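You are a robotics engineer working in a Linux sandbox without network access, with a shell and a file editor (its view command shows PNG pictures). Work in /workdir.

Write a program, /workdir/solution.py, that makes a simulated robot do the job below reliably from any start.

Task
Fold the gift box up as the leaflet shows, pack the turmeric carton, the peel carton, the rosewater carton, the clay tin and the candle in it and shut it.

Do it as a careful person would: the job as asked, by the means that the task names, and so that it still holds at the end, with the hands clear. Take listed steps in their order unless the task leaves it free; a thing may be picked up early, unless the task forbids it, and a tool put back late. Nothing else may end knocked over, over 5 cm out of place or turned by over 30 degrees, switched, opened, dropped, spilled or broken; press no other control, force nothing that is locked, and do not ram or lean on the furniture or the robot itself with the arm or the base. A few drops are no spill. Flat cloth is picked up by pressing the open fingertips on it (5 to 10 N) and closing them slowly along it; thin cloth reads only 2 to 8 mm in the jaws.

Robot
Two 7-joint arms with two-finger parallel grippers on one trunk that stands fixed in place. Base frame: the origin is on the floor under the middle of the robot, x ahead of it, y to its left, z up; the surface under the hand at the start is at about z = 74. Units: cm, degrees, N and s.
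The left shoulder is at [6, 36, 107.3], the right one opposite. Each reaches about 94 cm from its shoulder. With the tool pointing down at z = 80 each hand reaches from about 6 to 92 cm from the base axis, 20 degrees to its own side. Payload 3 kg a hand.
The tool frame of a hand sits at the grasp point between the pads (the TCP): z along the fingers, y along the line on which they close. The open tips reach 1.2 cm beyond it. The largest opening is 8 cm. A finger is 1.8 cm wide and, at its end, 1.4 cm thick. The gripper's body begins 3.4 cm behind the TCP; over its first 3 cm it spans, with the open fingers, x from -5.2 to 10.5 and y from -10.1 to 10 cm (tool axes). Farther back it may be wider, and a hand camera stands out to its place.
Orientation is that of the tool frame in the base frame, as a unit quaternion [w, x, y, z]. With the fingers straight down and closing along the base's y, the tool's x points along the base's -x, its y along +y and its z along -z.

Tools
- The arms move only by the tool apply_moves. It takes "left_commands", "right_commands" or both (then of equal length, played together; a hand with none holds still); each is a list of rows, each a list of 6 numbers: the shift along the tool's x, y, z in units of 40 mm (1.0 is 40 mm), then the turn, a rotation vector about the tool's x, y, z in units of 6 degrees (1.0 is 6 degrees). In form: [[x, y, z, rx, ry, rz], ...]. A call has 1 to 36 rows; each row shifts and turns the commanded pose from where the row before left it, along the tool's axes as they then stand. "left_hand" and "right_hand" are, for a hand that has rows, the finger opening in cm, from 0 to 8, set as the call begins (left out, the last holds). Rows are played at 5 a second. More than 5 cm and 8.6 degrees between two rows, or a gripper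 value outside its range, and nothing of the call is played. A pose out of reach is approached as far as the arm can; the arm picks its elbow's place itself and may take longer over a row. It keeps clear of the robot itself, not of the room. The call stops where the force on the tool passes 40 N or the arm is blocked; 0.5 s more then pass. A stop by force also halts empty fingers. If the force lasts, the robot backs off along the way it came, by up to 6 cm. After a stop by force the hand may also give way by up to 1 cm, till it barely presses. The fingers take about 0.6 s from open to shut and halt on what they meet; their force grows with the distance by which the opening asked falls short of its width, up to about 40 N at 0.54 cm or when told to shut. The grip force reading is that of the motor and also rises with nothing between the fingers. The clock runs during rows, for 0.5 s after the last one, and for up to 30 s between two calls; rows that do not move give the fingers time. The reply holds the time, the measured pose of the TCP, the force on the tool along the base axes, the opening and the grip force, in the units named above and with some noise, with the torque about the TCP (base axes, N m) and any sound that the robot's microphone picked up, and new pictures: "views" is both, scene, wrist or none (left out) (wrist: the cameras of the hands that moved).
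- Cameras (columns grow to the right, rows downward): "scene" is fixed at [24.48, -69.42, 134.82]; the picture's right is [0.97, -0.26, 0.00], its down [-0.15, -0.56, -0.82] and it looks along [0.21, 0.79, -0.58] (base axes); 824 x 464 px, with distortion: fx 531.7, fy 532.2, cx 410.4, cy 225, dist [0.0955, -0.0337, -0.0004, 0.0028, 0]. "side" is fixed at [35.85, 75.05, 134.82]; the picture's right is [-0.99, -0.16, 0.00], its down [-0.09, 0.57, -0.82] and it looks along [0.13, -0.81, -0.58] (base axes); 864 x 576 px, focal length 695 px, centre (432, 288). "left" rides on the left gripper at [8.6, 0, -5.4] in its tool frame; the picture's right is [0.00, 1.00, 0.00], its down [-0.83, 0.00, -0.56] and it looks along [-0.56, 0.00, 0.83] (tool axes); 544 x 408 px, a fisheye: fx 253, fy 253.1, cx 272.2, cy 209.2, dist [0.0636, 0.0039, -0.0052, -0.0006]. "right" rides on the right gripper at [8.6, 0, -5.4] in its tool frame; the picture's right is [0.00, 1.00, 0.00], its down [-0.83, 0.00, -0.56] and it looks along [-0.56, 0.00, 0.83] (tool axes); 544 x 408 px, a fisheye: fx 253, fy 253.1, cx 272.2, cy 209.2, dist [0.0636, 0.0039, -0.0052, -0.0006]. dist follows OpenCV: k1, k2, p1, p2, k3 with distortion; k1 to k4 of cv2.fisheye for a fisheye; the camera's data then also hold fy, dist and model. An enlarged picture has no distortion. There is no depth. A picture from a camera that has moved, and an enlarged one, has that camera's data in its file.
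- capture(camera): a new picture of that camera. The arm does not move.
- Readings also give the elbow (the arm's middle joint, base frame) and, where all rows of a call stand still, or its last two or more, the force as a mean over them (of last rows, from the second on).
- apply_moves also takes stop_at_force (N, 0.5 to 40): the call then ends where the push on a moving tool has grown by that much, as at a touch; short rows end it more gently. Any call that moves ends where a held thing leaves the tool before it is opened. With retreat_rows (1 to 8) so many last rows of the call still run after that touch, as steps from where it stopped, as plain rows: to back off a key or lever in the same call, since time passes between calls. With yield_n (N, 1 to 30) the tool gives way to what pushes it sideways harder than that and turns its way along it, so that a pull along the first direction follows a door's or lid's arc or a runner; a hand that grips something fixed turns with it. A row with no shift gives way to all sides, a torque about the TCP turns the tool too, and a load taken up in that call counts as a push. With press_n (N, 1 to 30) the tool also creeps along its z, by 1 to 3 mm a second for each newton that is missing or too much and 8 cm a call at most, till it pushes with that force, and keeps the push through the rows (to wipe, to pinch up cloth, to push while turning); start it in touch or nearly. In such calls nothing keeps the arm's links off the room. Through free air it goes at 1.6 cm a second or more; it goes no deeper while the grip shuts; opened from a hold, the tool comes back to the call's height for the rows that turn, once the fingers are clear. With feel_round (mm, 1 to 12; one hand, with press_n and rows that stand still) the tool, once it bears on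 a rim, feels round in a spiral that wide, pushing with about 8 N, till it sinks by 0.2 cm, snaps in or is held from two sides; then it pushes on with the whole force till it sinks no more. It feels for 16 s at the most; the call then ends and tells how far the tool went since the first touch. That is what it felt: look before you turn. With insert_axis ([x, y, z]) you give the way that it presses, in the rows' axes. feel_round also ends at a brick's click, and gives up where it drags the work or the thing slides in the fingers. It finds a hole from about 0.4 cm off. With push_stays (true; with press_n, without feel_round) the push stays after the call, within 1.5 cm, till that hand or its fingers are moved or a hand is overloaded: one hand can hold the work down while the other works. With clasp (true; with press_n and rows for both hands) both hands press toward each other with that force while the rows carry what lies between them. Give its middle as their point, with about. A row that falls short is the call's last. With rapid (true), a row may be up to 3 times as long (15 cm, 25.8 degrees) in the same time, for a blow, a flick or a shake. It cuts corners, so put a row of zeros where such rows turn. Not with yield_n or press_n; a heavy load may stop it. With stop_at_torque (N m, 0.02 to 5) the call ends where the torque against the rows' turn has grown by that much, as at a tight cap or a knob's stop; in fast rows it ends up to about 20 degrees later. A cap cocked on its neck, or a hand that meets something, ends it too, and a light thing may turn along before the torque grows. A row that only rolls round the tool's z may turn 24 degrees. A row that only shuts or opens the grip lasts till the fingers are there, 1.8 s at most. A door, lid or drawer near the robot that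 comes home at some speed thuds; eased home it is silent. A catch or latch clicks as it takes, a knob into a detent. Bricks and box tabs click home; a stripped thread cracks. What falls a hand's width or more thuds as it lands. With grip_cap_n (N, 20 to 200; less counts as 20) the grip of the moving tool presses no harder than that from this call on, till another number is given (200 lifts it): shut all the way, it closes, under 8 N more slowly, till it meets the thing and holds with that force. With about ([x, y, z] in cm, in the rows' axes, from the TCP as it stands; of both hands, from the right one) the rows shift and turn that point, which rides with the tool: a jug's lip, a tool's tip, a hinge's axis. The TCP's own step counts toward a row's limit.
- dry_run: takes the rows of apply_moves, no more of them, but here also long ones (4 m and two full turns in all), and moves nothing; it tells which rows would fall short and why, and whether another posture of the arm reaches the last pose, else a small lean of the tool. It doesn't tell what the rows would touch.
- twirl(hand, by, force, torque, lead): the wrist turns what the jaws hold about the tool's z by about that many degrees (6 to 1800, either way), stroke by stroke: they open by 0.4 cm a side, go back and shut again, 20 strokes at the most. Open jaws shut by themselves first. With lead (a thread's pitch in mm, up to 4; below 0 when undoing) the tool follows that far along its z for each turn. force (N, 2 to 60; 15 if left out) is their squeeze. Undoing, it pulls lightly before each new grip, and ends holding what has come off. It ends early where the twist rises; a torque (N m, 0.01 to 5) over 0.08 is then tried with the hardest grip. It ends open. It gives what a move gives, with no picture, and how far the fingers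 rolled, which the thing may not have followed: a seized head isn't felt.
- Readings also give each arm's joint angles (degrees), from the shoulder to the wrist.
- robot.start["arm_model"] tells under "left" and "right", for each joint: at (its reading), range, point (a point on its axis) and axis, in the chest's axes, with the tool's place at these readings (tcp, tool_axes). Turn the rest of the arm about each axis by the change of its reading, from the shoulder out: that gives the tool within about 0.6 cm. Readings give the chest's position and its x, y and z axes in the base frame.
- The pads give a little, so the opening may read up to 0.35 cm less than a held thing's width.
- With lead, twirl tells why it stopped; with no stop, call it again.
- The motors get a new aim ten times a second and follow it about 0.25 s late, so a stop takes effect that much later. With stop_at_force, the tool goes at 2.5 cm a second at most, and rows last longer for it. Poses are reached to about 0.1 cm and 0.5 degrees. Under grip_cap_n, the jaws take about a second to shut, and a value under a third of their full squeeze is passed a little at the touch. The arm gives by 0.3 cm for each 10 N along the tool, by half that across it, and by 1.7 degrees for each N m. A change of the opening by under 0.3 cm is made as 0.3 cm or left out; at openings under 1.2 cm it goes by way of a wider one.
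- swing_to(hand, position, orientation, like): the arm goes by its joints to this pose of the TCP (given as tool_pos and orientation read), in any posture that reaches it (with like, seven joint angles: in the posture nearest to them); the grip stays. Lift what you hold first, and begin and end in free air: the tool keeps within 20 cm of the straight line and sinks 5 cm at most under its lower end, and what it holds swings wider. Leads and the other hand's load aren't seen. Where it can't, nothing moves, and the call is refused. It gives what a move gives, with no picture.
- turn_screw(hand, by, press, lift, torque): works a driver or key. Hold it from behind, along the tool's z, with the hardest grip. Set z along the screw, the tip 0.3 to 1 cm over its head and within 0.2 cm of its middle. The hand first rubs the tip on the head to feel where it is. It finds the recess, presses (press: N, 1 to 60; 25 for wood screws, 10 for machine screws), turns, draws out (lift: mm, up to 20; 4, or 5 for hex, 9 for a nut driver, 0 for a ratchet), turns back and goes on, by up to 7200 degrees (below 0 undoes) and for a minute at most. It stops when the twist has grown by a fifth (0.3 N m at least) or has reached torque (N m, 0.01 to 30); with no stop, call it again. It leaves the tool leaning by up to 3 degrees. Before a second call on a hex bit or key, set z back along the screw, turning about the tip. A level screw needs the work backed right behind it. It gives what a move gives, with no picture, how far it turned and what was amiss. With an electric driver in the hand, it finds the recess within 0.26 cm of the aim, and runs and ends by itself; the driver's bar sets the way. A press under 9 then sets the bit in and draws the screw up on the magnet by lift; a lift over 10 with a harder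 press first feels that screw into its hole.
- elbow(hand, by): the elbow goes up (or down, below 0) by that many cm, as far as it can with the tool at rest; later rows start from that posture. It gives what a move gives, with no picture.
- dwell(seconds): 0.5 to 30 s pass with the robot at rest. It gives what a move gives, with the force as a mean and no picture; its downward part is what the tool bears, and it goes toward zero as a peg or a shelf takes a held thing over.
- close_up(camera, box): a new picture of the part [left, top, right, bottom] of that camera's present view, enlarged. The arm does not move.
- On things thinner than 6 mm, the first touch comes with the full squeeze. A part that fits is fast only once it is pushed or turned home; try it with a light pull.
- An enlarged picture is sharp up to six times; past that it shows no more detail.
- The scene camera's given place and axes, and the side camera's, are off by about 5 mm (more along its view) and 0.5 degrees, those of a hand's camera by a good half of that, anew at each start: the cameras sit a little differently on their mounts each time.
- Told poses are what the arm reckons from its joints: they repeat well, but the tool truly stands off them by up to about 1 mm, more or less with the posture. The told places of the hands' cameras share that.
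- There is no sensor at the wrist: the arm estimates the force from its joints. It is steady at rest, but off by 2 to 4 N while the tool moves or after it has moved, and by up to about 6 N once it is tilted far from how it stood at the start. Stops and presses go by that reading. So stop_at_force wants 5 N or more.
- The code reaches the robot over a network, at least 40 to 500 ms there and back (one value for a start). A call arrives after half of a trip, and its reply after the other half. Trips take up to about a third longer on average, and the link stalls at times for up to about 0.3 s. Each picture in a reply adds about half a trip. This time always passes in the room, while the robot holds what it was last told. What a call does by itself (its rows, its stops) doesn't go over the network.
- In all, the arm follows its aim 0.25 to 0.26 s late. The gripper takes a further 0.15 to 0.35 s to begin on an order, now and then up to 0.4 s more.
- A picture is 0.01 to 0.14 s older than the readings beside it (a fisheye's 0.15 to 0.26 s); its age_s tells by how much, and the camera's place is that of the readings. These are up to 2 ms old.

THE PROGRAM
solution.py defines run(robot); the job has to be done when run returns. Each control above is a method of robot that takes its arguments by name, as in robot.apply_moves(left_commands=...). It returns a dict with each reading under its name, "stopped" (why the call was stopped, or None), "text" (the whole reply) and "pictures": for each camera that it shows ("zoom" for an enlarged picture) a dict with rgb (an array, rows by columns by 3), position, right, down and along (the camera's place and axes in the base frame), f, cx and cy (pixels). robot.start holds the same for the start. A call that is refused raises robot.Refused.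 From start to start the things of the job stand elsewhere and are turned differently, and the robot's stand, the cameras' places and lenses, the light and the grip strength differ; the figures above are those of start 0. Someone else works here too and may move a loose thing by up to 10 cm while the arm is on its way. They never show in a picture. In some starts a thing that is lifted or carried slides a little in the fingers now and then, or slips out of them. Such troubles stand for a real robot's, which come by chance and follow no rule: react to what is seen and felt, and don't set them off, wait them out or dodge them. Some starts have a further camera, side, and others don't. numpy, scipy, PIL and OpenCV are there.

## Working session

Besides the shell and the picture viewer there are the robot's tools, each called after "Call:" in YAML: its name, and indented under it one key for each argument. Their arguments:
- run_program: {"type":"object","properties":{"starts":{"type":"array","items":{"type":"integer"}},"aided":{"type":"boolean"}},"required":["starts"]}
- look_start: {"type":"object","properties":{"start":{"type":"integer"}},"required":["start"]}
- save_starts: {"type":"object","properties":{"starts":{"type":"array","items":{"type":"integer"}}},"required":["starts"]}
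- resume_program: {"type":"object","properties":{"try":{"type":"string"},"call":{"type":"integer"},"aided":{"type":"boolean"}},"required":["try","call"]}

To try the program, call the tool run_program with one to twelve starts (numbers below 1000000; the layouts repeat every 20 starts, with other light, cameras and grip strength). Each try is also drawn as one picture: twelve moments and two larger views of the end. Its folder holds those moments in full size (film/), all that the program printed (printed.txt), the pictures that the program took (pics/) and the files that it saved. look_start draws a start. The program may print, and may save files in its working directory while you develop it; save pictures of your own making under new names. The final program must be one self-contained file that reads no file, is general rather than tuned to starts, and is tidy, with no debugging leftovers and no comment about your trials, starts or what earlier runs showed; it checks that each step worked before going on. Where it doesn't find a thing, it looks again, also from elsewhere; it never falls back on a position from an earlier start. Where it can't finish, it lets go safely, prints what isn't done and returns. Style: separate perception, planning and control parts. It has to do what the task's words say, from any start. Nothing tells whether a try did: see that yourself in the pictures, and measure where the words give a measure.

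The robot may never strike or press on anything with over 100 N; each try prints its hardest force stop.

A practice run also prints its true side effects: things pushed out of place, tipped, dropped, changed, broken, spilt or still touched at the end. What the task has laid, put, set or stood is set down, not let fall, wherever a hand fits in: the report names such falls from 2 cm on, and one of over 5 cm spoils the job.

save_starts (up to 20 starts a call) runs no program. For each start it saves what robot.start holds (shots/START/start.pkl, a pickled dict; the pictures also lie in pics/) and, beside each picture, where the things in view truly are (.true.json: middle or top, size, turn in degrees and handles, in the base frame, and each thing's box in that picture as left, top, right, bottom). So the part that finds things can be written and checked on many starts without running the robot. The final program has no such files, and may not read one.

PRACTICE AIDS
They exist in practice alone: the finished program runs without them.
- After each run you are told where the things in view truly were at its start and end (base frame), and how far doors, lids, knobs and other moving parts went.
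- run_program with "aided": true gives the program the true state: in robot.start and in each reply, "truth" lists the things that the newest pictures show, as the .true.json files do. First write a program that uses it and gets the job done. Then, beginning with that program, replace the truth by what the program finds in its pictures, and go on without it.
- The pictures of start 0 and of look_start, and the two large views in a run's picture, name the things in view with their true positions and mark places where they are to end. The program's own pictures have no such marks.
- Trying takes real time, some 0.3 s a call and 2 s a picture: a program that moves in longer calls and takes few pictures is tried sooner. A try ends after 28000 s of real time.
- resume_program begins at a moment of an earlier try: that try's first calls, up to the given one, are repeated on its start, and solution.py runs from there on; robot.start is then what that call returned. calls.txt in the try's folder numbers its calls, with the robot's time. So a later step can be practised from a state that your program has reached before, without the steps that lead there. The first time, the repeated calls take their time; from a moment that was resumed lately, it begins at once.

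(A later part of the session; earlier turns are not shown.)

```bash
cd /workdir && ls && ls dev && wc -l dev/lib.py dev/steps.py dev/kin_in.py dev/mock.py && cat mk.sh log.sh && cat dev/lib.py
```

```text
__pycache__
dev
log.sh
mk.sh
mont.py
pics
rect0.py
runs
shots
solution.py
start0
v
c1.py
c2.py
c3.py
c4.py
c5.py
c6.py
c7.py
c8.py
clearD.pkl
e1.py
e10.py
e11.py
e12.py
e13.py
e14.py
e15.py
e16.py
e17.py
e18.py
e2.py
e20.py
e21.py
e22.py
e23.py
e24.py
e25.py
e26.py
e27.py
e28.py
e29.py
e3.py
e30.py
e31.py
e32.py
e33.py
e34.py
e35.py
e36.py
e37.py
e38.py
e39.py
e4.py
e5.py
e6.py
e7.py
e8.py
e9.py
handview.py
kin.py
kin_in.py
lib.py
mock.py
steps.py
  212 dev/lib.py
  443 dev/steps.py
   54 dev/kin_in.py
   41 dev/mock.py
  750 total
#!/bin/bash
cd /workdir; cat dev/kin_in.py dev/lib.py dev/steps.py "$@" > solution.py; python3 -m py_compile solution.py
#!/bin/bash
d=$(ls -d /workdir/runs/* | tail -1); grep -v GAP $d/printed.txt | sed -E "${1:-s/zzz//}"
import numpy as np, math
from scipy.spatial.transform import Rotation as Rot
np.set_printoptions(precision=2,suppress=True,linewidth=200)
def unit(v):
    v=np.asarray(v,float); return v/np.linalg.norm(v)
def rot(axis,deg): return Rot.from_rotvec(unit(axis)*math.radians(deg)).as_matrix()
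def q2R(q): return Rot.from_quat([q[1],q[2],q[3],q[0]]).as_matrix()
def R2q(R):
    x,y,z,w=Rot.from_matrix(R).as_quat(); return [w,x,y,z]
def frame(z,x):
    z=unit(z); x=np.asarray(x,float); x=unit(x-z*(x@z)); return np.column_stack([x,np.cross(z,x),z])
DOWN=np.array([0,0,-1.])
def lowest(p,R,op):
    pts=[[x,k*(op/2+y),1.2] for x in(-.9,.9) for k in(-1,1) for y in(0,1.35)]+[[x,y,z] for x in(-1.85,1.85) for y,z in((-9,-3.4),(9,-3.4),(-10.1,-4.5),(10.1,-4.5),(-10.1,-11),(10.1,-11))]+[[x,y,z] for y in(-1.6,1.6) for x,z in((-5.2,-4.6),(-5.2,-8.2),(9.7,-5),(11,-7))]
    return (p+np.array(pts)@R.T)[:,2].min()
def hboxes(h,op):
    m=1 if h=='left' else -1
    return np.array([[-1.9,1.9,-10.1,10.1,-8,-3.4],[-2.6,2.6,-10.1,10.1,-11.5,-8],[-5.2,-1.9,-1.6,1.6,-8.2,-4.6],[7.6,11,-1.3,1.3,-8.4,-5],[2,8,-.5,.5,-9.8,-6.8],
      [-1,1,op/2,op/2+1.4,-.6,1.2],[-1,1,-op/2-1.4,-op/2,-.6,1.2],[-1.1,1.1,op/2,op/2+2.6,-3.4,-.6],[-1.1,1.1,-op/2-2.6,-op/2,-3.4,-.6],
      [-4.2,4.2,min(0,9.2*m),max(0,9.2*m),-15,-11],[-4,4,-4,4,-19,-10]])
_HP={}; WHO=[]
def hpoints(h,op):
    k=(h,round(op))
    if k not in _HP:
        out=[]
        for b in hboxes(*k):
            ax=[np.linspace(b[2*i],b[2*i+1],max(2,int((b[2*i+1]-b[2*i])/1.2)+1)) for i in range(3)]
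            G=np.stack(np.meshgrid(*ax),-1).reshape(-1,3); e=(np.isclose(G,b[::2])|np.isclose(G,b[1::2])).sum(1); out.append(G[e>=2])
        _HP[k]=np.vstack(out)
    return _HP[k]
def hgap(pl,ol,pr,orr):
    if np.linalg.norm(pl[0]-pr[0])>38: return 9
    best=9
    for (h,a,oa),(k,b,ob) in((('left',pl,ol),('right',pr,orr)),(('right',pr,orr),('left',pl,ol))):
        P=(a[0]+hpoints(h,oa)@a[1].T-b[0])@b[1]; Bx=hboxes(k,ob)
        d=np.maximum(np.maximum(Bx[None,:,::2]-P[:,None],P[:,None]-Bx[None,:,1::2]),0)
        d=np.sqrt((d*d).sum(-1))
        if d.min()<best: i,j=np.unravel_index(d.argmin(),d.shape); best=d.min(); WHO[:]=[h,hpoints(h,oa)[i].round(1),'box',j]
    return best
STRICT=True
class Rig:
    def __init__(s,robot):
        s.r=robot; s.last=robot.start; s.truth={}
        s.cmd={h:s.pose(h) for h in('left','right')}
        s.note(robot.start); s.n=0
    def note(s,r):
        if 'left_tool_pos' in r: s.last=r
        for t in r.get('truth',[]) or []: s.truth[t['name'].replace('gift box ','')]=t
        s.fresh=[t['name'].replace('gift box ','') for t in r.get('truth',[]) or []]
        return r
    def pose(s,h): return np.array(s.last[h+'_tool_pos'],float),q2R(s.last[h+'_orientation'])
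    def force(s,h): return np.array(s.last[h+'_wrist_force'],float)
    def sync(s,*hs):
        for h in hs or('left','right'): s.cmd[h]=s.pose(h)
    def go(s,left=None,right=None,step=3.0,turn=7.0,lo=None,ro=None,hold=0,**kw):
        """left/right: lists of (p,R) waypoints, equal length"""
        paths={h:w for h,w in(('left',left),('right',right)) if w is not None}
        if lo is not None and 'left' not in paths: paths['left']=[s.cmd['left']]*max([len(w) for w in paths.values()]+[1])
        if ro is not None and 'right' not in paths: paths['right']=[s.cmd['right']]*max([len(w) for w in paths.values()]+[1])
        n=max(len(w) for w in paths.values())
        paths={h:list(w)+[w[-1]]*(n-len(w)) for h,w in paths.items()}
        cur={h:s.cmd[h] for h in paths}; seq={h:[] for h in paths}
        for k in range(n):
            m=1
            for h in paths:
                p,R=paths[h][k]; p0,R0=cur[h]
                m=max(m,math.ceil(np.linalg.norm(p-p0)/step-1e-6),math.ceil(math.degrees(Rot.from_matrix(R0.T@R).magnitude())/turn-1e-6))
            for h in paths:
                p,R=paths[h][k]; p0,R0=cur[h]; rv=Rot.from_matrix(R0.T@R).as_rotvec()
                for i in range(1,m+1): seq[h].append((p0+(p-p0)*i/m,R0@Rot.from_rotvec(rv*i/m).as_matrix()))
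                cur[h]=(p,R)
        for h in paths: seq[h]+=[cur[h]]*hold
        N=len(next(iter(seq.values())))
        for h in paths:
            op={'left':lo,'right':ro}[h]; op=s.last[h+'_opening'] if op is None else op
            prev=s.cmd[h]
            for p,R in seq[h]:
                z=lowest(p,R,op)-74
                assert z>-1.5,('through table',h,z)
                assert z>1 or lowest(*prev,op)-74-z<.85,('fast near table',h,z)
                prev=(p,R)
        ops={h:max(s.last[h+'_opening'],o or 0) for h,o in(('left',lo),('right',ro))}
        gp=min((hgap(seq['left'][i] if 'left' in seq else s.cmd['left'],ops['left'],seq['right'][i] if 'right' in seq else s.cmd['right'],ops['right']),i) for i in list(range(0,N,2))+[N-1])
        if gp[0]<.9: print(f'  GAP {gp[0]:.1f} row {gp[1]}/{N} call {s.n+1}',WHO)
        assert gp[0]>.2
        for a in range(0,N,36):
            args=dict(kw)
            for h in paths:
                rows=[];p0,R0=s.cmd[h]
                for p,R in seq[h][a:a+36]:
                    rows.append([float(x) for x in list(R0.T@(p-p0)/4)+list(np.degrees(Rot.from_matrix(R0.T@R).as_rotvec())/6)]); p0,R0=p,R
                args[h+'_commands']=rows; s.cmd[h]=(p0,R0)
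            if a==0:
                if lo is not None: args['left_hand']=lo
                if ro is not None: args['right_hand']=ro
            if a+36<N: args.pop('views',None)
            r=s.note(s.r.apply_moves(**args)); s.n+=1
            c=clearance(r['left_joint angles'],r['right_joint angles'])
            if c[0]<3: print('  LINK',c,s.n)
            if r['stopped']:
                print('  STOP',r['stopped'][:80],s.force('left'),s.force('right')); s.sync(); assert not STRICT,'stopped'; break
        return r
    def swing(s,h,p,R,**kw):
        r=s.note(s.r.swing_to(hand=h,position=[float(x) for x in p],orientation=[float(x) for x in R2q(R)],**kw)); s.cmd[h]=(np.array(p,float),R); s.n+=1
        if r['stopped']: print('  STOP swing',r['stopped']); s.sync(h)
        return r
    def cap(s,c): s.n+=1; return s.note(s.r.capture(camera=c))['pictures'][c]
    def zoom(s,c,P,half):
        cam=s.r.start['pictures'][c] if c in s.r.start.get('pictures',{}) else s.cap(c)
        d=np.array(P)-cam['position']; z=d@cam['along']
        x=cam['cx']+cam['f']*(d@cam['right'])/z; y=cam['cy']+cam['f']*(d@cam['down'])/z; w=cam['f']*half/z
        H,W=cam['rgb'].shape[:2]; hh=w*H/W
        s.n+=1
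        return s.note(s.r.close_up(camera=c,box=[int(max(0,x-w)),int(max(0,y-hh)),int(min(W,x+w)),int(min(H,y+hh))]))
class Box:
    def __init__(s,c,deg):
        s.o=np.array([c[0],c[1],74.0]); s.deg=deg; s.R=rot([0,0,1],deg)
    def P(s,*p): return s.o+s.R@np.array(p if len(p)==3 else p[0],float)
    def inv(s,p): return s.R.T@(np.array(p)-s.o)
    def tip(s,p,z=(0,0,-1),x=(0,1,0),off=(0,0,1.2)):
        """pose with the tool point `off` at box point p"""
        R=s.R@frame(z,x); return s.P(p)-R@np.array(off,float),R
def true_box(g):
    t=g.truth['gift box']; c=np.array(t['centre'][:2]); deg=t['yaw']+90
    return Box(c,deg)
def rep(g,B,tag,hands=('left','right')):
    out=f"[{g.n} {g.last['time_s']:.0f}s] {tag}:"
    for h in hands:
        p,R=g.pose(h); out+=f" {h[0].upper()} tip{B.inv(p+R[:,2]*1.2)} err{B.R.T@(p-g.cmd[h][0])} F{B.R.T@g.force(h)} o{g.last[h+'_opening']}"
    ab=lambda n:''.join(w[0] for w in n.split()) if ' ' in n else n
    s=' '.join(f"{ab(n)}={g.truth[n]['now']:.0f}" for n in sorted(g.fresh) if 'now' in g.truth[n] and abs(g.truth[n]['now'])>0.4)
    if 'gift box' in g.fresh: t=g.truth['gift box']; s+=f" | box {B.inv(t['centre'])} yaw{t['yaw']+90-B.deg:.0f} tilt{t['tilt']}"
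    snd=[l for l in g.last['text'].split('\n') if not l.startswith(('time_s','left_','right_','chest','left joints','right joints','stopped in'))]
    print(out,'||',s,snd if snd else '')
def sd(a): return math.sin(math.radians(a))
def cd(a): return math.cos(math.radians(a))
def J(g): print('    J',g.last['left_joint angles'],g.last['right_joint angles'])

# ---------------------------------------------------------------- box frame with v toward the robot's left
HAND={1:'left',-1:'right'}
UP=np.array([0,0,1.]); U=np.array([1.,0,0]); V=np.array([0,1.,0])
class BF:
    def __init__(s,c,deg,z=74.0):
        s.o=np.array([c[0],c[1],z]); s.deg=deg; s.m=1 if cd(deg)>0 else -1
        s.R=rot([0,0,1],deg)@np.diag([1,s.m,1])
    def P(s,p): return s.o+s.R@np.array(p,float)
    def inv(s,p): return s.R.T@(np.array(p)-s.o)
    def at(s,p,z,y,cam,off=(0,0,1.2)):
        """tool point off (along camera side, along y, along z) at box point p"""
        z=unit(z); y=np.asarray(y,float); y=unit(y-z*(y@z)); x=np.cross(y,z)
        if x@np.asarray(cam,float)<0: x=-x
        t=np.asarray(p,float)-off[0]*x-off[1]*y-off[2]*z
        return s.P(t),frame(s.R@z,s.R@x)
def lean(d,deg):
    """tool axis pointing down with the wrist leaning toward d"""
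    return -UP*cd(deg)-unit(d)*sd(deg)
def tbox(g):
    t=g.truth['gift box']; return BF(t['centre'],t['yaw']+90)
def psi(h,R):
    """camera heading: 0 toward the robot, 90 outward, 180 away"""
    sw=Rot.align_vectors([DOWN],[R[:,2]])[0].as_matrix(); x=sw@R[:,0]; s=1 if h=='left' else -1
    return (math.degrees(math.atan2(s*x[1],-x[0]))+90)%360-90
def blend(h,Ra,Rb,t):
    s=1 if h=='left' else -1
    a=psi(h,Ra)*(1-t)+psi(h,Rb)*t; z=unit(Ra[:,2]*(1-t)+Rb[:,2]*t)
    R0=frame(DOWN,[-cd(a),s*sd(a),0])
    return Rot.align_vectors([z],[DOWN])[0].as_matrix()@R0
def route(g,h,goal,z=83,out=None):
    p0,R0=g.cmd[h]; p1,R1=goal
    o=np.zeros(3) if out is None else np.asarray(out,float)
    a=p0.copy(); a[2]=max(z,a[2]); b=p1+o; b[2]=max(z,b[2])
    n=max(1,math.ceil(abs(psi(h,R0)-psi(h,R1))/24))
    path=[(a,R0)]+[(a+(b-a)*k/n,blend(h,R0,R1,k/n)) for k in range(1,n+1)]
    low=p1+UP*max(0,77-lowest(p1,R1,8))
    if out is not None: path+=[(low+o,R1)]
    path+=[(low,R1)]; m=math.ceil((low-p1)[2]/.7)
    return path+[(low+(p1-low)*k/m,R1) for k in range(1,m+1)]
def mv(g,h,path,op=None,**kw):
    if op is not None: kw['lo' if h=='left' else 'ro']=op
    return g.go(**{h:path},**kw)
def travel(g,h,goal,op=None,z=83,out=None,**kw):
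    r=mv(g,h,route(g,h,goal,z,out),op,step=4,turn=8.2,**kw)
    e=np.linalg.norm(g.pose(h)[0]-goal[0])
    if e>.25:
        print('  travel err',h,round(e,2),g.pose(h)[0]-goal[0]); J(g); g.sync(h); r=mv(g,h,[goal])
        e=np.linalg.norm(g.pose(h)[0]-goal[0])
        assert e<.25,('still',e)
    return r
def park(g,B,s,op=None):
    h=HAND[s]; p,R=g.cmd[h]; q=B.inv(p)
    travel(g,h,(B.P((q[0]*.5,s*24,14)),R),op)
SEEN={}
def st(g,B,tag,*hs):
    out=f"[{g.n} {g.last['time_s']:.0f}s] {tag}:"
    f=lambda a,n=1:'('+' '.join(f'{x:.{n}f}' for x in a)+')'
    for h in hs:
        p,R=g.pose(h); e=B.R.T@(p-g.cmd[h][0]); ea=math.degrees(Rot.from_matrix(R.T@g.cmd[h][1]).magnitude())
        out+=f" {h[0].upper()} t{f(B.inv(p+R[:,2]*1.2),2)} e{f(e,2)}{ea:.0f} F{f(B.R.T@g.force(h))} o{g.last[h+'_opening']}"
    ab=lambda n:''.join(w[0] for w in n.split()) if ' ' in n else n
    out+=' | '+' '.join(f"{ab(n)}={g.truth[n]['now']:.0f}" for n in sorted(g.fresh) if 'now' in g.truth[n] and abs(g.truth[n]['now'])>0.6 and abs(g.truth[n]['now']-SEEN.get(n,0))>(.7 if n not in('lid','back wall') else -1) and not SEEN.update({n:g.truth[n]['now']}))
    if 'lid' in g.fresh and 'back wall' not in g.fresh:
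        q=B.inv(g.truth['lid']['pivot'])
        if q[2]>.3: out+=f" bw~{math.degrees(math.atan2(q[2]-.15,q[0]-7.4)):.0f}"
    if 'gift box' in g.fresh: t=g.truth['gift box']; out+=f" | box{f(B.inv(t['centre']))} y{(t['yaw']+90-B.deg+180)%360-180:.0f} t{t['tilt']}"
    snd=[l for l in g.last['text'].split('\n') if not l.startswith(('time_s','left_','right_','chest','left joints','right joints','stopped in','pictures')) and l.strip()]
    print(out,snd if snd else '')

def dry(g,h,path):
    rows=[];p0,R0=g.cmd[h]
    for p,R in path:
        rows.append([float(x) for x in list(R0.T@(p-p0)/4)+list(np.degrees(Rot.from_matrix(R0.T@R).as_rotvec())/6)]); p0,R0=p,R
    return g.r.dry_run(**{h+'_commands':rows})
```

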